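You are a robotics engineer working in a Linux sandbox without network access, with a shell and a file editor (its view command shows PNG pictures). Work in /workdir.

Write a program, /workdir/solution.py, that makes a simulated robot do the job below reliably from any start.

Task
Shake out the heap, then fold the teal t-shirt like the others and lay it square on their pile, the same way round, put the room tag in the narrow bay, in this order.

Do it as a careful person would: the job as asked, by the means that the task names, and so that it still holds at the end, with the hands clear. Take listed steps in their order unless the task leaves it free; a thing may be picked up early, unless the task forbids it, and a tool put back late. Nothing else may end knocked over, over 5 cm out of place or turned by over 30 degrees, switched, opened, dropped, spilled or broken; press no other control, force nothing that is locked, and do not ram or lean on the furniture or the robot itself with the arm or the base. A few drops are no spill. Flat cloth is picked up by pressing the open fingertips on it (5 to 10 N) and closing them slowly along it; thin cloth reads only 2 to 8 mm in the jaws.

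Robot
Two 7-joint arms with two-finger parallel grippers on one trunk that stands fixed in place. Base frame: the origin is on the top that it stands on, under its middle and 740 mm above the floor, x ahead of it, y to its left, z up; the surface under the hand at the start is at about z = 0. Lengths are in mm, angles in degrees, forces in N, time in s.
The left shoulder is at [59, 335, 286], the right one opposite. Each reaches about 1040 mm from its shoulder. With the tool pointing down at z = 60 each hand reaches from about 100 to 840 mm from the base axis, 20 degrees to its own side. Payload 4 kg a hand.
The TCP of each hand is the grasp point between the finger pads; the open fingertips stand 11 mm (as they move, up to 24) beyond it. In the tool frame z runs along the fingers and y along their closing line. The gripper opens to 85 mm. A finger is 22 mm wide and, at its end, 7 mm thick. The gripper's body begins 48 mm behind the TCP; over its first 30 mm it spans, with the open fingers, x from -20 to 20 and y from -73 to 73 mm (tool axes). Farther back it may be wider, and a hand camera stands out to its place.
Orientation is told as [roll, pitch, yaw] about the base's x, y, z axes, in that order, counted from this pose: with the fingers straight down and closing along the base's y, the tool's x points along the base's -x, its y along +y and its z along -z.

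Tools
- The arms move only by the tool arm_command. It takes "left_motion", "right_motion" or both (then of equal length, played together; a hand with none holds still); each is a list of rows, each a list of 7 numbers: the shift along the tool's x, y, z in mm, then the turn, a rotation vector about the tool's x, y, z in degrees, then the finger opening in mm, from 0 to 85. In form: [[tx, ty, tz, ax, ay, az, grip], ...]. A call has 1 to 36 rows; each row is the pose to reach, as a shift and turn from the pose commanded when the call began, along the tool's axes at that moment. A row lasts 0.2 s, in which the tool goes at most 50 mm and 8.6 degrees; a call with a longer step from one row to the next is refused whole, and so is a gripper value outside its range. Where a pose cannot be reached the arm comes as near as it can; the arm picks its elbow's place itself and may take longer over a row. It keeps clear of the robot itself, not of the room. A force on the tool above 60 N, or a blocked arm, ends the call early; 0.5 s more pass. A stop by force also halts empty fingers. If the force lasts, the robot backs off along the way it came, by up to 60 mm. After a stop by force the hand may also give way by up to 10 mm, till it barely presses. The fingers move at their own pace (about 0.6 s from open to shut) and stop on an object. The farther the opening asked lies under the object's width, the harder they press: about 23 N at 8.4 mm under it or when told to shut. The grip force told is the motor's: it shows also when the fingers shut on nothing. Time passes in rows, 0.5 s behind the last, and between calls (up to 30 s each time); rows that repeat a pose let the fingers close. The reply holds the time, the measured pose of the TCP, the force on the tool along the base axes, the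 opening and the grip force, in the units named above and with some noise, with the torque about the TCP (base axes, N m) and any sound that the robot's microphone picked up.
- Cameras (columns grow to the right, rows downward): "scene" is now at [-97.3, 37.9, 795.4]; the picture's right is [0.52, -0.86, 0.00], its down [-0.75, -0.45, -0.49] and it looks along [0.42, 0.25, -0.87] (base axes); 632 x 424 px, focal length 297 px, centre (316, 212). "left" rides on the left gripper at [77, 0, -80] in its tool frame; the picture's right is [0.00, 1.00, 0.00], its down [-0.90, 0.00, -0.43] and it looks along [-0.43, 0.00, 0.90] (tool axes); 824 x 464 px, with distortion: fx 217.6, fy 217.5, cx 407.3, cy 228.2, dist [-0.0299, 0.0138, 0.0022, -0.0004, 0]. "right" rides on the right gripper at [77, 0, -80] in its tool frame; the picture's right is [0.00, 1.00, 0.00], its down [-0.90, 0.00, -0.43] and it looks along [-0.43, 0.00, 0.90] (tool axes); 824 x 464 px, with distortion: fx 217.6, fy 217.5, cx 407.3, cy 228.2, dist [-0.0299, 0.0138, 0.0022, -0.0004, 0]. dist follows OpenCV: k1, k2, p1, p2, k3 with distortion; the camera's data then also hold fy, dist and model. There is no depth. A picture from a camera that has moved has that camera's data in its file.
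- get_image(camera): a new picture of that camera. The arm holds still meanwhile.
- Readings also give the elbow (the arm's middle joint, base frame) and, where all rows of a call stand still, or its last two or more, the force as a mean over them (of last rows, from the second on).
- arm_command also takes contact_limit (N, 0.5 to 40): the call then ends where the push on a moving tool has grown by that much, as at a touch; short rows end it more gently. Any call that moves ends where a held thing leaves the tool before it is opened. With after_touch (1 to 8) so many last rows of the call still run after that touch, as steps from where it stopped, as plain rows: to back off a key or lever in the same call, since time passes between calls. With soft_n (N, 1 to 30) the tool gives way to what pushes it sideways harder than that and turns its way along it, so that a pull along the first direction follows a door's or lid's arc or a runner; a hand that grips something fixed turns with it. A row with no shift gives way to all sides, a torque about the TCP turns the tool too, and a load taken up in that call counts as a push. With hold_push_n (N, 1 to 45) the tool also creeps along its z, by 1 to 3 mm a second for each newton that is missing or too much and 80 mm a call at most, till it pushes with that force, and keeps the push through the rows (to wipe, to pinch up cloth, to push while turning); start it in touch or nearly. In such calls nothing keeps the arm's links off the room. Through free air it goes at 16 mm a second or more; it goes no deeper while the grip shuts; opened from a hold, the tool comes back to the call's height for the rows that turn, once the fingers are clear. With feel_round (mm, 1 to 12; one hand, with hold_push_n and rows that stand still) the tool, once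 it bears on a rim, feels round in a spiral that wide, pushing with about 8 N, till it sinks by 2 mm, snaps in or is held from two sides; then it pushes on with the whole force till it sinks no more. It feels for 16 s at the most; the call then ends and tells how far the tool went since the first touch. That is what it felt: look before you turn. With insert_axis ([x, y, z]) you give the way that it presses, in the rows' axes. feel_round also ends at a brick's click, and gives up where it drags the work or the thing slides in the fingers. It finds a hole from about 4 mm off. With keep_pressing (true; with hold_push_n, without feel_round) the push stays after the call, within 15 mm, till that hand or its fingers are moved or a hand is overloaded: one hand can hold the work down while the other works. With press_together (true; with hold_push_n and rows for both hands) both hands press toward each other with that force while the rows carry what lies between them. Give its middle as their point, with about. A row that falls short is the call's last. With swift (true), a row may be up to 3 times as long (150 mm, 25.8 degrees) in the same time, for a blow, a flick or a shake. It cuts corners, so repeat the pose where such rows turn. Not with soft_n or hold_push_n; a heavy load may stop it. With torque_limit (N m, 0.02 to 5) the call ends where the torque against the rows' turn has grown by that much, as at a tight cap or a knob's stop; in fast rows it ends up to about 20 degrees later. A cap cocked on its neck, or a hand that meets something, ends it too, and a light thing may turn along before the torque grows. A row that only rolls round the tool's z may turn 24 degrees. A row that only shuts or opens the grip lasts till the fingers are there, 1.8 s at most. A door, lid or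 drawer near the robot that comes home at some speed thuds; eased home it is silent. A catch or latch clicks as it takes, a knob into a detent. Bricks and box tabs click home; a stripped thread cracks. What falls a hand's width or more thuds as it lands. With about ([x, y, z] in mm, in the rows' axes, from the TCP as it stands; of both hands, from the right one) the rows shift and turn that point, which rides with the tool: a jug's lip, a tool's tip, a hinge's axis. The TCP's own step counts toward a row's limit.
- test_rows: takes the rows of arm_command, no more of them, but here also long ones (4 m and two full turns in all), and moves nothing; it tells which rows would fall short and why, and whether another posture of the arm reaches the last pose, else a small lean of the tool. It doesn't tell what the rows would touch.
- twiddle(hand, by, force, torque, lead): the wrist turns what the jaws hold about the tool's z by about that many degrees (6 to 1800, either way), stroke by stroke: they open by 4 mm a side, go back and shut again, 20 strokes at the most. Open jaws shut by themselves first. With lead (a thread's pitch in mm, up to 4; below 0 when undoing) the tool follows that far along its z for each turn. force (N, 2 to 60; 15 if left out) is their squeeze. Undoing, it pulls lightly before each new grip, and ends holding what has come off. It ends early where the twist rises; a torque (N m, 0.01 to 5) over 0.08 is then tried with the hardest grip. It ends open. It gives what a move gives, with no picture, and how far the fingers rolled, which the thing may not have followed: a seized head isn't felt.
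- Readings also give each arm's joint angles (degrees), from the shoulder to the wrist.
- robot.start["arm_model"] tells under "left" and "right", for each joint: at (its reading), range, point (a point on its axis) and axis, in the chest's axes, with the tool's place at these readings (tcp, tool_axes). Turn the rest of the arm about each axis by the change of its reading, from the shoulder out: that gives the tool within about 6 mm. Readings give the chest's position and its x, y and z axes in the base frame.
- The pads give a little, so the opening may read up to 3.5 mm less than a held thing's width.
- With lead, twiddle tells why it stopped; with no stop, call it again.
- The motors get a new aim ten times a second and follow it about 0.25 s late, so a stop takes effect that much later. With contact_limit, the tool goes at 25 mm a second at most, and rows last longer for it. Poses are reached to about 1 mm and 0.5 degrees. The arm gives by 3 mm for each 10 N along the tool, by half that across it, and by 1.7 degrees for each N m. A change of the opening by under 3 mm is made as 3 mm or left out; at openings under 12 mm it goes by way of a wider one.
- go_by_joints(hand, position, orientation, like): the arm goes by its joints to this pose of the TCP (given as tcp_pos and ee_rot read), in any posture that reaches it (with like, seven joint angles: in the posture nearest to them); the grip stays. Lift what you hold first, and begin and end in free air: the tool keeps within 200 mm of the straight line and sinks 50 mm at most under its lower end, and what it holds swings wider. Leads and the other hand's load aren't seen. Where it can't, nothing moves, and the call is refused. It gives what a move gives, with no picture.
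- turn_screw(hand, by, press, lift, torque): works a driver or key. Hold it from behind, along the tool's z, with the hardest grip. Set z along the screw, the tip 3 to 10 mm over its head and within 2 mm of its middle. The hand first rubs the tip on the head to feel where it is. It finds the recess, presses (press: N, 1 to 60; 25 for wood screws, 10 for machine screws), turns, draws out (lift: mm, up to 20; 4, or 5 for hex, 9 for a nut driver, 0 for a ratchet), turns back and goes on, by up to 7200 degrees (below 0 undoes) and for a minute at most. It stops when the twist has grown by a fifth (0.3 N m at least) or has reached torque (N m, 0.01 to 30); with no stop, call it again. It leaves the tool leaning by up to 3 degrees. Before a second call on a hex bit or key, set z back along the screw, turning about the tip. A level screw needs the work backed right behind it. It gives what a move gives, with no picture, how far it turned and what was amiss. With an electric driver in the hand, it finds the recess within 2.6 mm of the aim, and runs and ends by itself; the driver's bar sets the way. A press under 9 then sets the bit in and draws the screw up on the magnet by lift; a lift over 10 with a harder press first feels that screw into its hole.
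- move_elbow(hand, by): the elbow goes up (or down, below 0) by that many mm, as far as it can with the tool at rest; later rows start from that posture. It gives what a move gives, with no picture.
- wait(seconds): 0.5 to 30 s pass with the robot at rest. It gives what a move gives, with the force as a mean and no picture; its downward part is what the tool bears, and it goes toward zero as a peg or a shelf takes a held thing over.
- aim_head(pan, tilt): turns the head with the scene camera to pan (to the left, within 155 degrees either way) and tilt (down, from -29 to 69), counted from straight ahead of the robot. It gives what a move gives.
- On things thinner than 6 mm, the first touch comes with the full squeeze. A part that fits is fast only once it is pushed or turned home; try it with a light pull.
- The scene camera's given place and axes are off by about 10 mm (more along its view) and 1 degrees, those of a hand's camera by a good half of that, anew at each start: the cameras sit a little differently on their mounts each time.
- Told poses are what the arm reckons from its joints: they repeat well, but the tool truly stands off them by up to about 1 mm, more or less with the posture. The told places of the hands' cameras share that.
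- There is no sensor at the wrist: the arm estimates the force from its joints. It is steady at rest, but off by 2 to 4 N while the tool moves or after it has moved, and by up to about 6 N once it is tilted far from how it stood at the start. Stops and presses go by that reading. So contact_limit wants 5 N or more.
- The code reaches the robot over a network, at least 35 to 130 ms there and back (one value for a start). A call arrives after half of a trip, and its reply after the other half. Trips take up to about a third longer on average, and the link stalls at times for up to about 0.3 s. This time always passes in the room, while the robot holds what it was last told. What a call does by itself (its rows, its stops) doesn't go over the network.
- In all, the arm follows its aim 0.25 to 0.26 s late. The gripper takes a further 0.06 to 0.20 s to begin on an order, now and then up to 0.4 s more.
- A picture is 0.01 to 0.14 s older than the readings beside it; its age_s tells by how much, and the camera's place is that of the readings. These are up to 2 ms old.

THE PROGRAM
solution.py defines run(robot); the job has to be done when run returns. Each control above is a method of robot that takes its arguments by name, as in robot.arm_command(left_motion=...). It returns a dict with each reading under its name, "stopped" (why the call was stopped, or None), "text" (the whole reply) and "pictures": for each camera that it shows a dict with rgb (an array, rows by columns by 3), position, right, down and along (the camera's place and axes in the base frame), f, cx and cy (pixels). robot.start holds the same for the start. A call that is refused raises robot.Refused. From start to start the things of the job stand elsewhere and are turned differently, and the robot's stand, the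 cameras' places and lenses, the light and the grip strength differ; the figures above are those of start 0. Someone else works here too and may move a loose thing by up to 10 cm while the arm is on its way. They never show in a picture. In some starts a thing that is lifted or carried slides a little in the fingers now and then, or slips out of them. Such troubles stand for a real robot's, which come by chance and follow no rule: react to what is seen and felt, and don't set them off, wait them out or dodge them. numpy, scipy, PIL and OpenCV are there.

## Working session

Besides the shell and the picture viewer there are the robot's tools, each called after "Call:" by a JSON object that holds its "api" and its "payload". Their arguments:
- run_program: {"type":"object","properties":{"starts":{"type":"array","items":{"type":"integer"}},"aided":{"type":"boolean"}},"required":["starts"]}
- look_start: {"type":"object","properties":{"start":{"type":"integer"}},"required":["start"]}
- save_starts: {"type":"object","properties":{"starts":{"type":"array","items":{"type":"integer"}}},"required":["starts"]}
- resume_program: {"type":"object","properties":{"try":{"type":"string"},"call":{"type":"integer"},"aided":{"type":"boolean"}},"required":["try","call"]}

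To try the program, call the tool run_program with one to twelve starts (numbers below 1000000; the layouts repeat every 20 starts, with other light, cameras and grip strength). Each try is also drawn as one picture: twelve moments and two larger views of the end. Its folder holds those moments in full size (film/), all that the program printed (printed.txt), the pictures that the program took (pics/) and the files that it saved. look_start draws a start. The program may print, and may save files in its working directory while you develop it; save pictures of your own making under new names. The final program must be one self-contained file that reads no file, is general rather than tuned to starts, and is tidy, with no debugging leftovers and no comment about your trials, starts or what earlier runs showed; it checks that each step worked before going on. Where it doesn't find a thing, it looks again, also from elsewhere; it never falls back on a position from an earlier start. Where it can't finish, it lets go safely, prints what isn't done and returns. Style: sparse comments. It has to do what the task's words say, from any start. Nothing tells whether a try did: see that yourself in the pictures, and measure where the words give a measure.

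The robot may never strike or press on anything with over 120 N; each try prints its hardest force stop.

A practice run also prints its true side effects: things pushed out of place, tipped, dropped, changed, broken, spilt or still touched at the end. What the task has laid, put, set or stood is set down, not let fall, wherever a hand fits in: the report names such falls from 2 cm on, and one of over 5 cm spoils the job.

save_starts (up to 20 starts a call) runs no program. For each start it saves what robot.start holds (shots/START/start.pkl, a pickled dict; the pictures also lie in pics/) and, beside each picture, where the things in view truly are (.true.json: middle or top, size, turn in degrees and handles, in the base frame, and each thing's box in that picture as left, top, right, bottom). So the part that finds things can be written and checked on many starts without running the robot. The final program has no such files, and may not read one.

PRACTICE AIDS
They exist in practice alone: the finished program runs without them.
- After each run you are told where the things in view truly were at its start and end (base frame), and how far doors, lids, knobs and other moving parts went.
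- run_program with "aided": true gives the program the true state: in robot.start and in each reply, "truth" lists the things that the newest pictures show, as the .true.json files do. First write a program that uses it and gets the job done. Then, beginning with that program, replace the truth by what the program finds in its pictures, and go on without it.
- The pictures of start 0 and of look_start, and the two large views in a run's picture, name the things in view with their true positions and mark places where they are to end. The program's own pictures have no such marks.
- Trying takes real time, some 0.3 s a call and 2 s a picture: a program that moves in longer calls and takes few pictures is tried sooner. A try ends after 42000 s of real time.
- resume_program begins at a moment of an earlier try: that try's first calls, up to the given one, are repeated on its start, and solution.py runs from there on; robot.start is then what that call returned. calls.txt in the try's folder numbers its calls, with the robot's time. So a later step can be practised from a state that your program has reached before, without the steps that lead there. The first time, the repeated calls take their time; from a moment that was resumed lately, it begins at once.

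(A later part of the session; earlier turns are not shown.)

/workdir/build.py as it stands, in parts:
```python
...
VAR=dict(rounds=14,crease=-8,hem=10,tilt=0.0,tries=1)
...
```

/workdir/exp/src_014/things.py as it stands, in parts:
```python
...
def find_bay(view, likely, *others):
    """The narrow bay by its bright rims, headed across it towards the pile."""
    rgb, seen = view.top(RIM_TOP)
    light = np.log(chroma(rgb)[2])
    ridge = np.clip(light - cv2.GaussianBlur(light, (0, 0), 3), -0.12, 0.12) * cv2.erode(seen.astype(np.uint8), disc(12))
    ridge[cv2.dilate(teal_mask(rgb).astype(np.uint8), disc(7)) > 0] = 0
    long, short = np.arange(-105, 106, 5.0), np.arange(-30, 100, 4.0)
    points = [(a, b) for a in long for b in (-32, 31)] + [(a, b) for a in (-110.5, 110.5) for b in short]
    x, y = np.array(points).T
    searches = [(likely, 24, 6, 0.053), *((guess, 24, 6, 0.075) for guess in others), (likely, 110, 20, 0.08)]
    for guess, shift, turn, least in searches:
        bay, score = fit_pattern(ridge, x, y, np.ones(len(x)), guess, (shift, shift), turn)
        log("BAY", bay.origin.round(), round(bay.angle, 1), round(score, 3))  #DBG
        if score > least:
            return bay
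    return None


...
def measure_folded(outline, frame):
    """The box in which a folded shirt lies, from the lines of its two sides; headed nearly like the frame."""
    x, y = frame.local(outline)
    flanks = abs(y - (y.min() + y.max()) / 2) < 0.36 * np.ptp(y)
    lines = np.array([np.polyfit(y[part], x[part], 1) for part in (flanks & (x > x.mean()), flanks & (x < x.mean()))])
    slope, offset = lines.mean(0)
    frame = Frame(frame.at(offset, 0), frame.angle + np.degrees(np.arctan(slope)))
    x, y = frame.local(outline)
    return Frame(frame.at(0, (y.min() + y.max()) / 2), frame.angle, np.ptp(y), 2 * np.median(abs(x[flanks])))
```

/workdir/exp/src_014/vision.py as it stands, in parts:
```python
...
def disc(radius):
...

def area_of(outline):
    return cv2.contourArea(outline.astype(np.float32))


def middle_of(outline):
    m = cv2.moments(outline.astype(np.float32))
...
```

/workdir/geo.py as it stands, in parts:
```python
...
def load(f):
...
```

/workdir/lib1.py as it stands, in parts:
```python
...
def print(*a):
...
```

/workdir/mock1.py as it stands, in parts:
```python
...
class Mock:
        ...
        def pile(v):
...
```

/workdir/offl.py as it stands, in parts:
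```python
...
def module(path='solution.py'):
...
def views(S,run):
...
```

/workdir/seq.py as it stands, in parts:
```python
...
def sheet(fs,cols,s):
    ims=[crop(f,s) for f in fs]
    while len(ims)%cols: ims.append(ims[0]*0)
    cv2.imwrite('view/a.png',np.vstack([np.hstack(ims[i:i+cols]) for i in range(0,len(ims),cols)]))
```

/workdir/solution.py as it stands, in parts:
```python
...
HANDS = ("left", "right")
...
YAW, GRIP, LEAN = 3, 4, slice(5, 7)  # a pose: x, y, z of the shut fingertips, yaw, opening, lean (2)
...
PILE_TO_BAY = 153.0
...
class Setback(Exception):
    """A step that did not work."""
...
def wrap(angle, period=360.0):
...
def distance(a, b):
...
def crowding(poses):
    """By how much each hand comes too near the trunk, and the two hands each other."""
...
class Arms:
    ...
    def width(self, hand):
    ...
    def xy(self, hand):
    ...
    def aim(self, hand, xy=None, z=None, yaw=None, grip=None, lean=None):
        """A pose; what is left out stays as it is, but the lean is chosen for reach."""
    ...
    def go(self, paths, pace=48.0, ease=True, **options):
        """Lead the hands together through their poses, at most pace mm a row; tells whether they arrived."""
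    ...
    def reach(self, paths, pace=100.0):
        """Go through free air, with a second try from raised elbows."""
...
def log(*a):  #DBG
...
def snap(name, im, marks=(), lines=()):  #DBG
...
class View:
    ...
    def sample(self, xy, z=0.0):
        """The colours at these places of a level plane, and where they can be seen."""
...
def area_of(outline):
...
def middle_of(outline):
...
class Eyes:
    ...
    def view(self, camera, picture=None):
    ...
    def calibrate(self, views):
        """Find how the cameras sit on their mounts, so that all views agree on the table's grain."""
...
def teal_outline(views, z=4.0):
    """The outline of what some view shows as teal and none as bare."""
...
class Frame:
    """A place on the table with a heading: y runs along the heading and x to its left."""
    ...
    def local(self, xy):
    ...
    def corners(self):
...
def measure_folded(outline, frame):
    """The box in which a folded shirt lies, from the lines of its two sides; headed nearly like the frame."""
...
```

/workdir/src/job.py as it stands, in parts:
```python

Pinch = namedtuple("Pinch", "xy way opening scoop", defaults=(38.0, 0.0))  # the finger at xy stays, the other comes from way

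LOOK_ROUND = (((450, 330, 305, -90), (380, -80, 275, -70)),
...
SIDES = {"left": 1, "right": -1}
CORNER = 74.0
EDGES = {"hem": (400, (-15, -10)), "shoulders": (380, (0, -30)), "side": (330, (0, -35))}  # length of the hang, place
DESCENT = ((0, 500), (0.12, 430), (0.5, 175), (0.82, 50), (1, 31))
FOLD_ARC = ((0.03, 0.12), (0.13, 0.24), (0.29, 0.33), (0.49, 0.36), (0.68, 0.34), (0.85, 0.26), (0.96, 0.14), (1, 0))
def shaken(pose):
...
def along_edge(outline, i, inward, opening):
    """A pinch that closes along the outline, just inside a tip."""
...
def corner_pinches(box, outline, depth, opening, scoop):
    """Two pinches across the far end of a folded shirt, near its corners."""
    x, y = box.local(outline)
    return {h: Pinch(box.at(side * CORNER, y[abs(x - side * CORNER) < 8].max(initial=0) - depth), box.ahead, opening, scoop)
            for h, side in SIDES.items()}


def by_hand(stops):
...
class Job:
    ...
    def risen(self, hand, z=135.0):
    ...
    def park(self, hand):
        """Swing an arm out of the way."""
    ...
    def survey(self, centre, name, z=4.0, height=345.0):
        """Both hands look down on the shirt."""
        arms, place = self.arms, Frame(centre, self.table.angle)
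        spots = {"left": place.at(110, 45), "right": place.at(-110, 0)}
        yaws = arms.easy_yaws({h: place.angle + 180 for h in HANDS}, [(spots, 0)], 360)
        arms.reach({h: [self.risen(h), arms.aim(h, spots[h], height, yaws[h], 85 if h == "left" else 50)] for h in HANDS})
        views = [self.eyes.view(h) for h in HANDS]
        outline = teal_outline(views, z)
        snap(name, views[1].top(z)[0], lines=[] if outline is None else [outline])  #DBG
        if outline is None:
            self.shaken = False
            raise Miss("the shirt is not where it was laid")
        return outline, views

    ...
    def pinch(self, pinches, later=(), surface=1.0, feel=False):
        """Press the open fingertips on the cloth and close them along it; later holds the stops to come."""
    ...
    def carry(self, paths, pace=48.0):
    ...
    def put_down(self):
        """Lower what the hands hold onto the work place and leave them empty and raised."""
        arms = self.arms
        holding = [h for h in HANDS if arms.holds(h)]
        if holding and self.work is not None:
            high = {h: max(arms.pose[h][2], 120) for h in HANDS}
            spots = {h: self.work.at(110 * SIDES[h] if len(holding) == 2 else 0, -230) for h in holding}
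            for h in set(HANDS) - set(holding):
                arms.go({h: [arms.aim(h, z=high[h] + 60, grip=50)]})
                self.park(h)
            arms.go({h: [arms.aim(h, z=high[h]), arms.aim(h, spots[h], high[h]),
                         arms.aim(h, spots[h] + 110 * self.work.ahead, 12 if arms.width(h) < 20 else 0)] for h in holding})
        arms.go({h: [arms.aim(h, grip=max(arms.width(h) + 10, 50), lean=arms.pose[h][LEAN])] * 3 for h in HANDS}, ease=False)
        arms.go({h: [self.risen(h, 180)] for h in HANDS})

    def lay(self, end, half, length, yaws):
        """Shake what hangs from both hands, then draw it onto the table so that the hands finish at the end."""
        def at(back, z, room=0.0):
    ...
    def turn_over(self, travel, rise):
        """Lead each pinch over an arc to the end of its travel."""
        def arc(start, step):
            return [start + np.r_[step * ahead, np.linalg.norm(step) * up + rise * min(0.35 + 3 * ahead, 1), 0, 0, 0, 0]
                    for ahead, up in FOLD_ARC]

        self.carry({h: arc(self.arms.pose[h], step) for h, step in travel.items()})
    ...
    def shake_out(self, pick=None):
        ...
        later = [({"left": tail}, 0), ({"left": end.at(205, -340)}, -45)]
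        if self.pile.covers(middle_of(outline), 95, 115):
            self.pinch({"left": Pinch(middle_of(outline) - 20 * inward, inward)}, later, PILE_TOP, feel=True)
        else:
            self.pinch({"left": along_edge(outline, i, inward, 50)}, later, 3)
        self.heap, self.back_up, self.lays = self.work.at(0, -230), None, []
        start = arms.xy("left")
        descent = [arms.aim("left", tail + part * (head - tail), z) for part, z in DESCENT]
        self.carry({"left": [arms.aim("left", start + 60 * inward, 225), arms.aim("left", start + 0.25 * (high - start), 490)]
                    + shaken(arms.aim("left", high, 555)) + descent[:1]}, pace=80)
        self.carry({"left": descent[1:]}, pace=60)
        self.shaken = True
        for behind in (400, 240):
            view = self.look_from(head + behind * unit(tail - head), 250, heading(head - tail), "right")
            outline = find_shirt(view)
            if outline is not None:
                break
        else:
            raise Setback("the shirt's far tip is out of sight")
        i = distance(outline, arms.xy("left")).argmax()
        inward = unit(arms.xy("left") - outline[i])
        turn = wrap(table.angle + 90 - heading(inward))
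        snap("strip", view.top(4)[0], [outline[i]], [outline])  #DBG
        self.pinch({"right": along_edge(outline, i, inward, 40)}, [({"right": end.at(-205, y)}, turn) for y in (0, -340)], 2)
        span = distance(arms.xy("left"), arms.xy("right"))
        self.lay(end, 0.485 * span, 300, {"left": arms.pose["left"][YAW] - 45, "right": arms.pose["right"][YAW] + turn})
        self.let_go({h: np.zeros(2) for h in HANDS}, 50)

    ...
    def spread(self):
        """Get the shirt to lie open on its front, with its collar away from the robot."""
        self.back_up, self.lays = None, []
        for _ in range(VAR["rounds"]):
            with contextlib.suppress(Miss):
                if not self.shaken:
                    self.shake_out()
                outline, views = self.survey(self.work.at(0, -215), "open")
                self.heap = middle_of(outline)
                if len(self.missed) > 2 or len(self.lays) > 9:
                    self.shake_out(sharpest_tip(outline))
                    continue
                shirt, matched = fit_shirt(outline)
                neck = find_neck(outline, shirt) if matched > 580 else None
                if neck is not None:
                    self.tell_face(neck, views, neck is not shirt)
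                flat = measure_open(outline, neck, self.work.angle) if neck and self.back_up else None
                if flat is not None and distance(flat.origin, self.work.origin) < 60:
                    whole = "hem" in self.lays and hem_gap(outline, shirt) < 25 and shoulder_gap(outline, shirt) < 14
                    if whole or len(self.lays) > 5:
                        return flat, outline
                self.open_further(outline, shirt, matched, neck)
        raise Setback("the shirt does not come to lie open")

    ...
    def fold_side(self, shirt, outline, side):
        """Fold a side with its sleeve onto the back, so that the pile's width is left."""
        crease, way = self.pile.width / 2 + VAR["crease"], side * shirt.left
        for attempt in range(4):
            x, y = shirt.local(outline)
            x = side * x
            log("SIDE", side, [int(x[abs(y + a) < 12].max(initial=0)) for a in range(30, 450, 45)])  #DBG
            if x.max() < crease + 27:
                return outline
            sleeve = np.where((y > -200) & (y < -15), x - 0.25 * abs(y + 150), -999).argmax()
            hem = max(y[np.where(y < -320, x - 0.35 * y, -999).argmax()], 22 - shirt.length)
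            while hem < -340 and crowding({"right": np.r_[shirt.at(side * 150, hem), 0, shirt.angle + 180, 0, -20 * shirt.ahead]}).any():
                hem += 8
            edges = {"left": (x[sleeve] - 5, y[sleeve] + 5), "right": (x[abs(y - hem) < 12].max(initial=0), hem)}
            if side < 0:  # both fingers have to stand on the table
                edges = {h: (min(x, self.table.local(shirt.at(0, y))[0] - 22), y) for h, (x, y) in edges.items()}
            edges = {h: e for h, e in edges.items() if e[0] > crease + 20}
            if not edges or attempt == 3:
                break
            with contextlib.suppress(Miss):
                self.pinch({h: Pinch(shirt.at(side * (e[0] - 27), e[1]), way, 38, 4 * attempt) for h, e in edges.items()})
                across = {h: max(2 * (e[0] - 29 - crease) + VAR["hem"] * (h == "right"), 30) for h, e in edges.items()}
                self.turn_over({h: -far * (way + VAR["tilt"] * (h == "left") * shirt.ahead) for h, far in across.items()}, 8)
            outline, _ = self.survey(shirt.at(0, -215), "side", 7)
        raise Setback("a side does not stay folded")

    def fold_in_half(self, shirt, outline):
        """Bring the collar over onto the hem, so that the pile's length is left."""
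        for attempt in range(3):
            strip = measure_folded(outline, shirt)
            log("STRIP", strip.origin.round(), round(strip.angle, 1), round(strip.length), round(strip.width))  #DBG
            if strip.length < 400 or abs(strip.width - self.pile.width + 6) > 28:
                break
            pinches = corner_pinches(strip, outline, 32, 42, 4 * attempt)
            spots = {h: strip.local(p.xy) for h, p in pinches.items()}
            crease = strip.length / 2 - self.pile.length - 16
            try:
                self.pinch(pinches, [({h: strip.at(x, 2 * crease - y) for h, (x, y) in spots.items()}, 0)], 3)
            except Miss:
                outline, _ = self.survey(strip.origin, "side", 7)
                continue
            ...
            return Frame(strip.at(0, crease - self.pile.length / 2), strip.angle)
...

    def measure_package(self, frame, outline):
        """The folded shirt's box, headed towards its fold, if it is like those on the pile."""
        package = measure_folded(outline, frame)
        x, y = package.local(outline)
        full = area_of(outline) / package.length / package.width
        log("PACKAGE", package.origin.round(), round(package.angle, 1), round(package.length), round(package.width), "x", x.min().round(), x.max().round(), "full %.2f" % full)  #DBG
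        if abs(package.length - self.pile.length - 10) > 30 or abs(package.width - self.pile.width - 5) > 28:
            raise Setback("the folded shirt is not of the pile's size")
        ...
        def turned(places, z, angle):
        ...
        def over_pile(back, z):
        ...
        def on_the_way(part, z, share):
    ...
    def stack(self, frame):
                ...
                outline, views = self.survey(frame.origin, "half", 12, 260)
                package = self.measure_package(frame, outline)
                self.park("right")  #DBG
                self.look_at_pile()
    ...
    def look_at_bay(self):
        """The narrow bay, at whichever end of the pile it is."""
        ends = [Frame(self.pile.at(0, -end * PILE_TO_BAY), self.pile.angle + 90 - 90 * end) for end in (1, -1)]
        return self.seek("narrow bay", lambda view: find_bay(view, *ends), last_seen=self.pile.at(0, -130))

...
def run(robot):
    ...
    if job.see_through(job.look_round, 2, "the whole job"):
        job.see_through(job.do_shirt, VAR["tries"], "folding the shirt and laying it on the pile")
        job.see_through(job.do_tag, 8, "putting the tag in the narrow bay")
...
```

```bash
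cd /workdir && python - <<'EOF'
p='src/job.py';s=open(p).read()
def rep(a,b):
    global s
    assert s.count(a)==1,(s.count(a),a)
    s=s.replace(a,b)
rep('range(VAR["rounds"])','range(14)')
rep('self.pile.width / 2 + VAR["crease"]','self.pile.width / 2 - 5')
rep('VAR["hem"] * (h == "right")','16 * (h == "right")')
rep('VAR["tilt"] * (h == "left")','0.15 * (h == "left")')
rep('VAR["tries"]','4')
rep('''        for attempt in range(3):
            strip = measure_folded(outline, shirt)''','''        for attempt in range(5):
            strip = measure_folded(outline, shirt)''')
rep("pinches = corner_pinches(strip, outline, 32, 42, 4 * attempt)","pinches = corner_pinches(strip, outline, 32 + 8 * attempt, 42 + 8 * attempt, min(4 * attempt, 8))")
rep('''    def measure_package(self, frame, outline):
        """The folded shirt's box, headed towards its fold, if it is like those on the pile."""
        package = measure_folded(outline, frame)
        x, y = package.local(outline)
        full = area_of(outline) / package.length / package.width
''','''    def measure_package(self, frame, outline, growth=0):
        """The folded shirt's box, headed towards its fold, if it will be like those on the pile."""
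        package = measure_folded(outline, frame)
        x, y = package.local(outline)  #DBG
        full = area_of(outline) / package.length / package.width  #DBG
''')
rep("if abs(package.length - self.pile.length - 10) > 30 or abs(package.width - self.pile.width - 5) > 28:",
    "if max(abs(package.length - self.pile.length - 10), abs(package.width + growth - self.pile.width - 7)) > 25:")
rep("package = self.measure_package(frame, outline)\n","package = self.measure_package(frame, outline, growth=14)\n")
open(p,'w').write(s)
EOF
python build.py --final && sed -n '/def fold_side/,/def feel_down/p' solution.py; grep -n 'VAR\|log(\|snap(\|name\b' solution.py
```

```text
    def fold_side(self, shirt, outline, side):
        """Fold a side with its sleeve onto the back, so that the pile's width is left."""
        crease, way = self.pile.width / 2 - 5, side * shirt.left
        for attempt in range(4):
            x, y = shirt.local(outline)
            x = side * x
            if x.max() < crease + 27:
                return outline
            sleeve = np.where((y > -200) & (y < -15), x - 0.25 * abs(y + 150), -999).argmax()
            hem = max(y[np.where(y < -320, x - 0.35 * y, -999).argmax()], 22 - shirt.length)
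            while hem < -340 and crowding({"right": np.r_[shirt.at(side * 150, hem), 0, shirt.angle + 180, 0, -20 * shirt.ahead]}).any():
                hem += 8
            edges = {"left": (x[sleeve] - 5, y[sleeve] + 5), "right": (x[abs(y - hem) < 12].max(initial=0), hem)}
            if side < 0:  # both fingers have to stand on the table
                edges = {h: (min(x, self.table.local(shirt.at(0, y))[0] - 22), y) for h, (x, y) in edges.items()}
            edges = {h: e for h, e in edges.items() if e[0] > crease + 20}
            if not edges or attempt == 3:
                break
            with contextlib.suppress(Miss):
                self.pinch({h: Pinch(shirt.at(side * (e[0] - 27), e[1]), way, 38, 4 * attempt) for h, e in edges.items()})
                across = {h: max(2 * (e[0] - 29 - crease) + 16 * (h == "right"), 30) for h, e in edges.items()}
                self.turn_over({h: -far * (way + 0.15 * (h == "left") * shirt.ahead) for h, far in across.items()}, 8)
            outline, _ = self.survey(shirt.at(0, -215), "side", 7)
        raise Setback("a side does not stay folded")

    def fold_in_half(self, shirt, outline):
        """Bring the collar over onto the hem, so that the pile's length is left."""
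        for attempt in range(5):
            strip = measure_folded(outline, shirt)
            if strip.length < 400 or abs(strip.width - self.pile.width + 6) > 28:
                break
            pinches = corner_pinches(strip, outline, 32 + 8 * attempt, 42 + 8 * attempt, min(4 * attempt, 8))
            spots = {h: strip.local(p.xy) for h, p in pinches.items()}
            crease = strip.length / 2 - self.pile.length - 16
            try:
                self.pinch(pinches, [({h: strip.at(x, 2 * crease - y) for h, (x, y) in spots.items()}, 0)], 3)
            except Miss:
                outline, _ = self.survey(strip.origin, "side", 7)
                continue
            self.turn_over({h: 2 * (crease - y) * strip.ahead for h, (x, y) in spots.items()}, 14)
            return Frame(strip.at(0, crease - self.pile.length / 2), strip.angle)
        raise Setback("the shirt does not fold in half")

    def measure_package(self, frame, outline, growth=0):
        """The folded shirt's box, headed towards its fold, if it will be like those on the pile."""
        package = measure_folded(outline, frame)
        if max(abs(package.length - self.pile.length - 10), abs(package.width + growth - self.pile.width - 7)) > 25:
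            raise Setback("the folded shirt is not of the pile's size")
        return package

    def drape(self, package, outline, floor, attempt):
        """Take the package by its fold, and draw it onto the pile from the collar's end."""
        arms, depth, bite = self.arms, 30, 20
        goal = Frame(self.pile.origin, self.pile.angle + 180)
        turn = wrap(goal.angle - package.angle)
        pinches = corner_pinches(package, outline, depth, depth + 14, 10 + 4 * attempt)
        spots = {h: np.array(package.local(p.xy + (depth - bite) * p.way)) for h, p in pinches.items()}
        hang = package.length / 2 + np.mean([y for x, y in spots.values()])
        self.pinch(pinches, [({h: goal.at(x, y - back) for h, (x, y) in spots.items()}, turn) for back in (0, hang)], floor + 5)
        held = {h: arms.pose[h].copy() for h in HANDS}

        def turned(places, z, angle):
            spin = Rotation.from_euler("z", angle, degrees=True).as_matrix()[:2, :2]
            return {h: arms.aim(h, places[h], z, held[h][YAW] + angle, lean=spin @ held[h][LEAN]) for h in HANDS}

        def over_pile(back, z):
            return turned({h: goal.at(x, y - back) for h, (x, y) in spots.items()}, z, wrap(goal.angle - package.angle))

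        def on_the_way(part, z, share):
            start, end = (np.mean([p[:2] for p in poses.values()], 0) for poses in (held, over_pile(hang + 25, z)))
            frame = Frame(start + part * (end - start), package.angle + share * turn)
            outward = frame.at(CORNER, 0) - SHOULDER["left"][:2]
            frame.origin += max(205 + 0.65 * z - np.linalg.norm(outward), 0) * unit(unit(outward) + package.ahead)
            return turned({h: frame.at(side * CORNER, 0) for h, side in SIDES.items()}, z, share * turn)

        high = PILE_TOP + hang + 30
        way = ((0, floor + 30, 0), (0.075, floor + 0.55 * hang, 0), (0.15, floor + hang + 25, 0), (0.5, high, 0.4), (0.8, high, 0.8))
        self.carry(by_hand([on_the_way(*stop) for stop in way] + [over_pile(hang + 25, high)]), pace=45)
        arms.raise_elbows()
        pile = next(filter(None, (find_pile(self.eyes.view(camera)) for camera in Eyes.CAMERAS)), None)
        if pile is not None and distance(pile.origin, self.pile.origin) > 15:
            self.pile = Frame(pile.origin, self.pile.angle + wrap(pile.angle - self.pile.angle, 180), pile.length, pile.width)
            goal = Frame(self.pile.origin, self.pile.angle + 180)
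        stops = [over_pile(hang + 20, PILE_TOP + hang + 8)]
        stops += [over_pile((hang + 15) * (1 - t), PILE_TOP + 12 + (hang - 12) * (1 - t ** 1.2))
                  for t in (0.15, 0.35, 0.55, 0.75, 0.9, 1, 1)]
        self.carry(by_hand(stops), pace=35)
        self.let_go({h: goal.ahead for h in HANDS}, depth + 10)
        arms.go({h: [self.risen(h, 200)] for h in HANDS})

    def stack(self, frame):
        """Lay the folded shirt on the pile, and again if its edges are not over the pile's."""
        floor = 0.0
        for attempt in range(3):
            if not floor:
                outline, views = self.survey(frame.origin, "half", 12, 260)
                package = self.measure_package(frame, outline, growth=14)
                self.look_at_pile()
            try:
                self.drape(package, outline, floor, attempt)
                floor = PILE_TOP
            except Miss:
                if not floor:
                    continue
            pile = self.pile
            self.heap = pile.origin
            self.park("right")
            views = [self.look_from(pile.origin, 280)]
            outline = teal_outline(views, PILE_TOP + 10)
            if outline is None:
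                break
            package = self.measure_package(Frame(pile.origin, pile.angle + 180), outline)
            x, y = pile.local(outline)
            beyond = np.array([x.max(), -x.min(), y.max(), -y.min()]) - np.repeat([pile.width, pile.length], 2) / 2 - 4
            if abs(beyond).max() < (23 if attempt else 20):
                return
        raise Setback("the shirt does not lie square on the pile")

    def do_shirt(self):
        shirt, outline = self.spread()
        for side in (-1, 1):
            outline = self.fold_side(shirt, outline, side)
        self.stack(self.fold_in_half(shirt, outline))

    # The tag

    def feel_down(self, pose, last):
319:    return np.log(f[..., 0] / f[..., 1]), np.log(f[..., 1] / f[..., 2]), f[..., 1]
379:    light = np.log(chroma(rgb)[2])
533:    light = np.log(light)
545:    light = np.log(chroma(rgb)[2])
567:    red, blue = red - np.median(red[wood]), np.log(light) - yellow
648:    light = np.log(chroma(rgb)[2])
774:    def seek(self, name, find, views=(), last_seen=None):
792:        raise Setback(f"the {name} is nowhere to be seen")
818:    def survey(self, centre, name, z=4.0, height=345.0):
```

```bash
cd /workdir && python - <<'EOF'
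p='src/job.py';s=open(p).read()
def rep(a,b):
    global s
    assert s.count(a)==1,(s.count(a),a)
    s=s.replace(a,b)
rep('self.park("right")  #DBG','self.park("right")')
rep('def survey(self, centre, name, z=4.0, height=345.0):','def survey(self, centre, z=4.0, height=345.0):')
rep('snap(name, views[1]','snap({4: "open", 7: "side", 12: "half"}[z], views[1]')
rep('self.survey(self.work.at(0, -215), "open")','self.survey(self.work.at(0, -215))')
rep('self.survey(shirt.at(0, -215), "side", 7)','self.survey(shirt.at(0, -215), 7)')
rep('self.survey(strip.origin, "side", 7)','self.survey(strip.origin, 7)')
a=s.index("    def fold_side(");b=s.index("    def fold_in_half(")
s=s[:a]+'''    def side_edges(self, shirt, x, y, side):
        """Where the sleeve and the hem's corner can be taken on one side, as x outwards and y."""
        sleeve = np.where((y > -200) & (y < -15), x - 0.25 * abs(y + 150), -999).argmax()
        hem = max(y[np.where(y < -320, x - 0.35 * y, -999).argmax()], 22 - shirt.length)
        stance = np.r_[0, shirt.angle + 180, 0, -20 * shirt.ahead]
        while hem < -340 and crowding({"right": np.r_[shirt.at(side * 150, hem), stance]}).any():
            hem += 8
        edges = {"left": (x[sleeve] - 5, y[sleeve] + 5), "right": (x[abs(y - hem) < 12].max(initial=0), hem)}
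        if side < 0:  # both fingers have to stand on the table
            edges = {h: (min(x, self.table.local(shirt.at(0, y))[0] - 22), y) for h, (x, y) in edges.items()}
        return edges

    def fold_side(self, shirt, outline, side):
        """Fold a side with its sleeve onto the back, so that the pile's width is left."""
        crease, way = self.pile.width / 2 - 5, side * shirt.left
        for attempt in range(4):
            x, y = shirt.local(outline)
            x = side * x
            log("SIDE", side, [int(x[abs(y + a) < 12].max(initial=0)) for a in range(30, 450, 45)])  #DBG
            if x.max() < crease + 27:
                return outline
            edges = {h: e for h, e in self.side_edges(shirt, x, y, side).items() if e[0] > crease + 20}
            if not edges or attempt == 3:
                break
            pinches = {h: Pinch(shirt.at(side * (x - 27), y), way, 38, 4 * attempt) for h, (x, y) in edges.items()}
            across = {h: max(2 * (x - 29 - crease) + 16 * (h == "right"), 30) for h, (x, y) in edges.items()}
            back = {"left": way + 0.15 * shirt.ahead, "right": way}  # the slant draws the shoulder in
            with contextlib.suppress(Miss):
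                self.pinch(pinches)
                self.turn_over({h: -far * back[h] for h, far in across.items()}, 8)
            outline, _ = self.survey(shirt.at(0, -215), 7)
        raise Setback("a side does not stay folded")

'''+s[b:]
rep('''            return turned({h: goal.at(x, y - back) for h, (x, y) in spots.items()}, z, wrap(goal.angle - package.angle))
''','''            places = {h: goal.at(x, y - back) for h, (x, y) in spots.items()}
            return turned(places, z, wrap(goal.angle - package.angle))
''')
rep('''        self.pinch(pinches, [({h: goal.at(x, y - back) for h, (x, y) in spots.items()}, turn) for back in (0, hang)], floor + 5)
''','''        later = [({h: goal.at(x, y - back) for h, (x, y) in spots.items()}, turn) for back in (0, hang)]
        self.pinch(pinches, later, floor + 5)
''')
rep('''        way = ((0, floor + 30, 0), (0.075, floor + 0.55 * hang, 0), (0.15, floor + hang + 25, 0), (0.5, high, 0.4), (0.8, high, 0.8))
        self.carry(by_hand([on_the_way(*stop) for stop in way] + [over_pile(hang + 25, high)]), pace=45)
''','''        stops = [on_the_way(part, floor + z, 0) for part, z in ((0, 30), (0.075, 0.55 * hang), (0.15, hang + 25))]
        stops += [on_the_way(0.5, high, 0.4), on_the_way(0.8, high, 0.8), over_pile(hang + 25, high)]
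        self.carry(by_hand(stops), pace=45)
''')
rep('''            self.pile = Frame(pile.origin, self.pile.angle + wrap(pile.angle - self.pile.angle, 180), pile.length, pile.width)
            goal = Frame(self.pile.origin, self.pile.angle + 180)
''','''            angle = self.pile.angle + wrap(pile.angle - self.pile.angle, 180)
            self.pile, goal = Frame(pile.origin, angle, pile.length, pile.width), Frame(pile.origin, angle + 180)
''')
rep('''                outline, views = self.survey(frame.origin, "half", 12, 260)''','''                outline, _ = self.survey(frame.origin, 12, 260)''')
rep('''Pinch = namedtuple("Pinch", "xy way opening scoop", defaults=(38.0, 0.0))  # the finger at xy stays, the other comes from way
''','''# One finger stays at xy; the other comes from that way, leaning by the scoop.
Pinch = namedtuple("Pinch", "xy way opening scoop", defaults=(38.0, 0.0))
''')
rep('''EDGES = {"hem": (400, (-15, -10)), "shoulders": (380, (0, -30)), "side": (330, (0, -35))}  # length of the hang, place''',
    '''EDGES = {"hem": (400, (-15, -10)), "shoulders": (380, (0, -30)), "side": (330, (0, -35))}  # hang, place''')
rep('''    return {h: Pinch(box.at(side * CORNER, y[abs(x - side * CORNER) < 8].max(initial=0) - depth), box.ahead, opening, scoop)
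            for h, side in SIDES.items()}
''','''    ends = {h: y[abs(x - side * CORNER) < 8].max(initial=0) for h, side in SIDES.items()}
    return {h: Pinch(box.at(side * CORNER, ends[h] - depth), box.ahead, opening, scoop) for h, side in SIDES.items()}
''')
rep('''        arms.go({h: [arms.aim(h, grip=max(arms.width(h) + 10, 50), lean=arms.pose[h][LEAN])] * 3 for h in HANDS}, ease=False)
''','''        opened = {h: arms.aim(h, grip=max(arms.width(h) + 10, 50), lean=arms.pose[h][LEAN]) for h in HANDS}
        arms.go({h: [pose] * 3 for h, pose in opened.items()}, ease=False)
''')
rep('''            arms.go({h: [arms.aim(h, z=high[h]), arms.aim(h, spots[h], high[h]),
                         arms.aim(h, spots[h] + 110 * self.work.ahead, 12 if arms.width(h) < 20 else 0)] for h in holding})
''','''            low = {h: arms.aim(h, spots[h] + 110 * self.work.ahead, 12 if arms.width(h) < 20 else 0) for h in holding}
            arms.go({h: [arms.aim(h, z=high[h]), arms.aim(h, spots[h], high[h]), low[h]] for h in holding})
''')
rep('''        self.carry({"left": [arms.aim("left", start + 60 * inward, 225), arms.aim("left", start + 0.25 * (high - start), 490)]
                    + shaken(arms.aim("left", high, 555)) + descent[:1]}, pace=80)
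''','''        ascent = [arms.aim("left", start + 60 * inward, 225), arms.aim("left", start + 0.25 * (high - start), 490)]
        self.carry({"left": ascent + shaken(arms.aim("left", high, 555)) + descent[:1]}, pace=80)
''')
rep('''        self.pinch({"right": along_edge(outline, i, inward, 40)}, [({"right": end.at(-205, y)}, turn) for y in (0, -340)], 2)
        span = distance(arms.xy("left"), arms.xy("right"))
        self.lay(end, 0.485 * span, 300, {"left": arms.pose["left"][YAW] - 45, "right": arms.pose["right"][YAW] + turn})
''','''        later = [({"right": end.at(-205, y)}, turn) for y in (0, -340)]
        self.pinch({"right": along_edge(outline, i, inward, 40)}, later, 2)
        yaws = {"left": arms.pose["left"][YAW] - 45, "right": arms.pose["right"][YAW] + turn}
        self.lay(end, 0.485 * distance(arms.xy("left"), arms.xy("right")), 300, yaws)
''')
rep('''        arms.reach({h: [self.risen(h), arms.aim(h, spots[h], height, yaws[h], 85 if h == "left" else 50)] for h in HANDS})
''','''        grips = {"left": 85, "right": 50}
        arms.reach({h: [self.risen(h), arms.aim(h, spots[h], height, yaws[h], grips[h])] for h in HANDS})
''')
rep('''            return [start + np.r_[step * ahead, np.linalg.norm(step) * up + rise * min(0.35 + 3 * ahead, 1), 0, 0, 0, 0]
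                    for ahead, up in FOLD_ARC]
''','''            far = np.linalg.norm(step)
            return [start + np.r_[step * ahead, far * up + rise * min(0.35 + 3 * ahead, 1), 0, 0, 0, 0]
                    for ahead, up in FOLD_ARC]
''')
open(p,'w').write(s)
EOF
python build.py --final && awk 'length>120{print FILENAME":"FNR": "length}' solution.py; wc -l solution.py; python -m pyflakes solution.py 2>&1 | head; python - <<'EOF'
import ast,re
s=open('/workdir/solution.py').read();t=ast.parse(s)
names=[n.name for n in ast.walk(t) if isinstance(n,(ast.FunctionDef,ast.ClassDef))]+[x.id for n in t.body if isinstance(n,ast.Assign) for tg in n.targets for x in ast.walk(tg) if isinstance(x,ast.Name)]
print([n for n in names if len(re.findall(r'\b'+n+r'\b',s))<2])
for f in ast.walk(t):
    if isinstance(f,ast.FunctionDef):
        st={x.id for x in ast.walk(f) if isinstance(x,ast.Name) and isinstance(x.ctx,ast.Store)}|{a.arg for a in f.args.args}
        ld={x.id for x in ast.walk(f) if isinstance(x,ast.Name) and isinstance(x.ctx,ast.Load)}
        if st-ld-{'_','self'}: print(f.name,st-ld-{'_','self'})
EOF
```

```text
solution.py:546: 121
solution.py:1201: 121
1293 solution.py
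python3.13: No module named pyflakes
['area_of']
```

```bash
cd /workdir && python - <<'EOF'
def edit(p,*pairs):
    s=open(p).read()
    for a,b in pairs:
        assert s.count(a)==1,(s.count(a),a)
        s=s.replace(a,b)
    open(p,'w').write(s)
edit('src/vision.py',('''def area_of(outline):
    return cv2.contourArea(outline.astype(np.float32))


''','''def area_of(outline): return cv2.contourArea(outline.astype(np.float32))  #DBG
'''))
edit('src/things.py',('''    lines = np.array([np.polyfit(y[part], x[part], 1) for part in (flanks & (x > x.mean()), flanks & (x < x.mean()))])
    slope, offset = lines.mean(0)
''','''    left = x > x[flanks].mean()
    slope, offset = np.mean([np.polyfit(y[part], x[part], 1) for part in (flanks & left, flanks & ~left)], 0)
'''),('''    ridge = np.clip(light - cv2.GaussianBlur(light, (0, 0), 3), -0.12, 0.12) * cv2.erode(seen.astype(np.uint8), disc(12))
''','''    ridge = np.clip(light - cv2.GaussianBlur(light, (0, 0), 3), -0.12, 0.12)
    ridge *= cv2.erode(seen.astype(np.uint8), disc(12))
'''))
edit('src/job.py',('''        ends = [Frame(self.pile.at(0, -end * PILE_TO_BAY), self.pile.angle + 90 - 90 * end) for end in (1, -1)]
''','''        ends = [Frame(self.pile.at(0, -end * PILE_TO_BAY), self.pile.angle + 90 - 90 * end) for end in (1, -1)]
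'''))
EOF
python build.py --final; awk 'length>120{print FNR": "$0}' solution.py; python build.py && sh mk.sh 1 1 9 2>&1 | grep -v '^MOVE' | cut -c1-150
```

```text
1198:         """Grip the tag by its ends or its sides, with a last look from above; tells the grip's height over the floor."""
--- 1
PLACE trunk 385 tray 573 top 531.0
PACKAGE [270.  23.] 49.1 205 175 x -94.0 95.0 full 0.94
PACKAGE [588. 381.] 675.8 226 197 x -100.0 101.0 full 0.91
FINAL beyond (left right collar fold) [ 7.  5.  7. -6.] box [1. 8.] 0.8
TAG IN BAY (array([25.,  0.]), 1)
== start 1 t 299 awake 146
--- 9
PLACE trunk 385 tray 583 top 541.0
PACKAGE [281.  32.] 48.8 209 169 x -91.0 97.0 full 0.95
PACKAGE [605. 395.] 682.2 235 189 x -103.0 103.0 full 0.92
FINAL beyond (left right collar fold) [10.  7. 10.  3.] box [-0.  3.] 1.2
TAG IN BAY (array([25., -0.]), 0)
== start 9 t 418 awake 226
```

```bash
cd /workdir && sed -i 's/"""Grip the tag by its ends or its sides, with a last look from above; tells the grip.s height over the floor."""/"""Grip the tag by its ends or sides, after a last look from above; tells the grip'"'"'s height."""/' src/job.py && cat offl.py; ls runs/014_start21/pics | head -8; ls runs/014_start21/pics | wc -l; head -c 600 runs/014_start21/pics/$(ls runs/014_start21/pics | grep 'left.json' | tail -1); echo; cat runs/014_start21/printed.txt | head; tail -3 runs/014_start21/calls.txt | cut -c1-200
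```

```text
"""Offline access to a run's pictures as calibrated views."""
import os,re,glob,numpy as np,geo,importlib.util
os.environ.setdefault('MOCK','/tmp')
def module(path='solution.py'):
    spec=importlib.util.spec_from_file_location('s',path);S=importlib.util.module_from_spec(spec);spec.loader.exec_module(S);return S
def views(S,run):
    m=re.findall(r'CALIB \d+ \S+ (\[\[.*\]\])',open(run+'/log.txt').read()) if os.path.exists(run+'/log.txt') else []
    M=dict(zip(('left','right','scene'),np.array(eval(m[-1])) if m else np.zeros((3,6))))
    out=[]
    for f in sorted(glob.glob(run+'/pics/*.png')):
        c=f[:-4].split('_')[-1];v=S.View(c,geo.load(f),M[c]);v.name=f.split('/')[-1][:-4];out.append(v)
    return out
000_left.json
000_left.png
000_right.json
000_right.png
000_scene.json
000_scene.png
002_left.json
002_left.png
72
{"position": [735.5, 193.7, 253.5], "right": [-0.7183, -0.6958, -0.0016], "down": [-0.6289, 0.6483, 0.4292], "along": [-0.2975, 0.3093, -0.9032], "f": 217.6, "cx": 407.3, "cy": 228.2, "fy": 217.5, "dist": [-0.0299, 0.0138, 0.0022, -0.0004, 0], "model": "radial", "age_s": 0.048}
129 244.7 s arm_command
130 244.8 s get_image
131 247.8 s arm_command
```

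```bash
cd /workdir && cat > ev.py <<'EOF'
"""ev.py RUN 'start:x,y,yaw' ... : measure the finished stack from the program's own pictures against the true pile."""
import sys,glob,os,numpy as np,cv2,offl,geo
S=offl.module();run=sys.argv[1];ims=[]
for a in sys.argv[2:]:
    n,p=a.split(':');x,y,yaw=map(float,p.split(','));d=f'runs/{run}_start{n}'
    fs=sorted(glob.glob(d+'/pics/*.png'));cam=lambda f:f[:-4].split('_')[-1]
    eyes=S.Eyes(None);eyes.calibrate([eyes.view(cam(f),geo.load(f)) for f in fs[:9]])
    pile=S.Frame((x,y),yaw+90,229,189);best=None
    for f in fs[9:][::-1]:
        if cam(f)!='left': continue
        v=eyes.view('left',geo.load(f))
        if v.position[2]<330 or S.distance(v.position[:2],pile.origin)>260: continue
        if not v.sample(S.Frame((x,y),yaw+90,270,230).corners()[None],58)[1].all(): continue
        o=S.teal_outline([v],60)
        if o is not None and S.distance(S.middle_of(o),pile.origin)<60: best=v,o,f;break
    if best is None: print(n,'no view');continue
    v,o,f=best;b=S.measure_folded(o,pile);px,py=pile.local(o);bx,by=b.local(o)
    beyond=np.array([px.max()-94.5,-px.min()-94.5,py.max()-114.5,-py.min()-114.5])
    print(n,os.path.basename(f),'size %.0f x %.0f'%(np.ptp(py),np.ptp(px)),'edges',beyond.round().astype(int),'turn %.1f'%S.wrap(b.angle-pile.angle),'sticks out %.0f'%(abs(bx).max()-b.width/2))
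    g=np.meshgrid(np.arange(140,-140,-1.0),np.arange(150,-200,-1.0));im=np.ascontiguousarray(v.sample(pile.at(*g),60)[0][:,:,::-1])
    cv2.rectangle(im,(46,36),(234,264),(0,0,255),1);cv2.putText(im,n,(4,16),0,0.6,(255,255,255),2);ims.append(im)
while len(ims)%5: ims.append(ims[0]*0)
cv2.imwrite('view/a.png',np.vstack([np.hstack(ims[i:i+5]) for i in range(0,len(ims),5)]))
EOF
python build.py --final && python ev.py 014 21:592,378,45 24:662,321,44 27:660,315,37; python -c "import ast;ast.parse(open('solution.py').read())"; grep -c DBG solution.py; rm -rf exp/src_015; cp -r src exp/src_015; cp solution.py exp/solution_015.py; sed -n 1,20p solution.py; grep -n '#' solution.py | cut -c1-170
```

```text
21 no view
24 no view
27 no view
0
"""Shake out the teal t-shirt, fold it, lay it on the pile and put the room tag in the narrow bay."""
import contextlib
import itertools
from collections import namedtuple

import cv2
import numpy as np
from scipy.optimize import least_squares
from scipy.spatial.transform import Rotation

HANDS = ("left", "right")
SHOULDER = {"left": np.array([60.0, 330.0, 286.0]), "right": np.array([60.0, -330.0, 286.0])}
UPPER_ARM, FOREARM, WRIST_TO_TCP, TCP_TO_TIP = 421.0, 314.0, 310.0, 24.0
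STEEPEST = 78.0  # an upright upper arm lets the shoulder flip
TOOL_DOWN = np.diag([-1.0, 1.0, -1.0])
YAW, GRIP, LEAN = 3, 4, slice(5, 7)  # a pose: x, y, z of the shut fingertips, yaw, opening, lean (2)
UP = np.array([0.0, 0, 1, 0, 0, 0, 0])

# Balls (x, y, z, radius) that stand for a hand, from its fingertips, and for the mast and the arms' feet.
HAND_BALLS = np.array([[0, 0, -24, 15], [0, 42, -84, 28], [0, -42, -84, 28], [75, 0, -114, 32],
14:STEEPEST = 78.0  # an upright upper arm lets the shoulder flip
16:YAW, GRIP, LEAN = 3, 4, slice(5, 7)  # a pose: x, y, z of the shut fingertips, yaw, opening, lean (2)
19:# Balls (x, y, z, radius) that stand for a hand, from its fingertips, and for the mast and the arms' feet.
27:NECKLINE = np.array([[0, 18, 27, 36, 45, 54, 63, 72],  # along the outline, sideways, up
310:            seen &= y < 0.1 + np.clip(abs(x) - 0.55, 0, 0.1)  # the fingers hide the rest
576:                stands_out = (redder > 0.07).sum() + 0.5 * (redder < -0.4).sum() >= 3  # from wood, or beside the shirt
682:# One finger stays at xy; the other comes from that way, leaning by the scoop.
690:EDGES = {"hem": (400, (-15, -10)), "shoulders": (380, (0, -30)), "side": (330, (0, -35))}  # hang, place
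748:    # Looking
833:    # Handling cloth
923:    # Shaking out and spreading
946:        aside = 225 + 0.6 * max(570 - self.tray_edge, 0)  # keeps the hem off the mast
1011:        way = 1 if self.back_up else -1  # the left hand is to take the wearer's left side
1048:    # Folding
1058:        if side < 0:  # both fingers have to stand on the table
1075:            back = {"left": way + 0.15 * shirt.ahead, "right": way}  # the slant draws the shoulder in
1185:    # The tag
1244:        if distance(tag.origin, SHOULDER["right"][:2]) < 135:  # too near the other arm's foot for wide open jawsTraceback (most recent call last):
  File "/workdir/ev.py", line 23, in <module>
    cv2.imwrite('view/a.png',np.vstack([np.hstack(ims[i:i+5]) for i in range(0,len(ims),5)]))
                             ~~~~~~~~~^^^^^^^^^^^^^^^^^^^^^^^^^^^^^^^^^^^^^^^^^^^^^^^^^^^^^^
    return _nx.concatenate(arrs, 0, dtype=dtype, casting=casting)
           ~~~~~~~~~~~~~~~^^^^^^^^^^^^^^^^^^^^^^^^^^^^^^^^^^^^^^^
ValueError: need at least one array to concatenate
```

```bash
cd /workdir && sed -i 's/S.Frame((x,y),yaw+90,270,230).corners()/S.Frame((x,y),yaw+90,225,185).corners()/' ev.py && python ev.py 014 21:592,378,45 24:662,321,44 27:660,315,37 22:581,386,52 2>&1 | tail -5
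```

```text
21 no view
24 116_left.png size 240 x 210 edges [11 10 -6 17] turn 0.8 sticks out 3
27 145_left.png size 234 x 207 edges [10  8 -2  7] turn 1.2 sticks out 4
22 135_left.png size 226 x 188 edges [ 2 -4 -4  2] turn 0.1 sticks out 5
```

```bash
cd /workdir && sed -i 's/yaw+90,225,185/yaw+90,200,160/' ev.py && python ev.py 014 21:592,378,45 2>&1 | tail -2; cmp solution.py exp/solution_015.py
```

```text
21 117_left.png size 229 x 193 edges [ 3  1  1 -1] turn 2.6 sticks out 5
```

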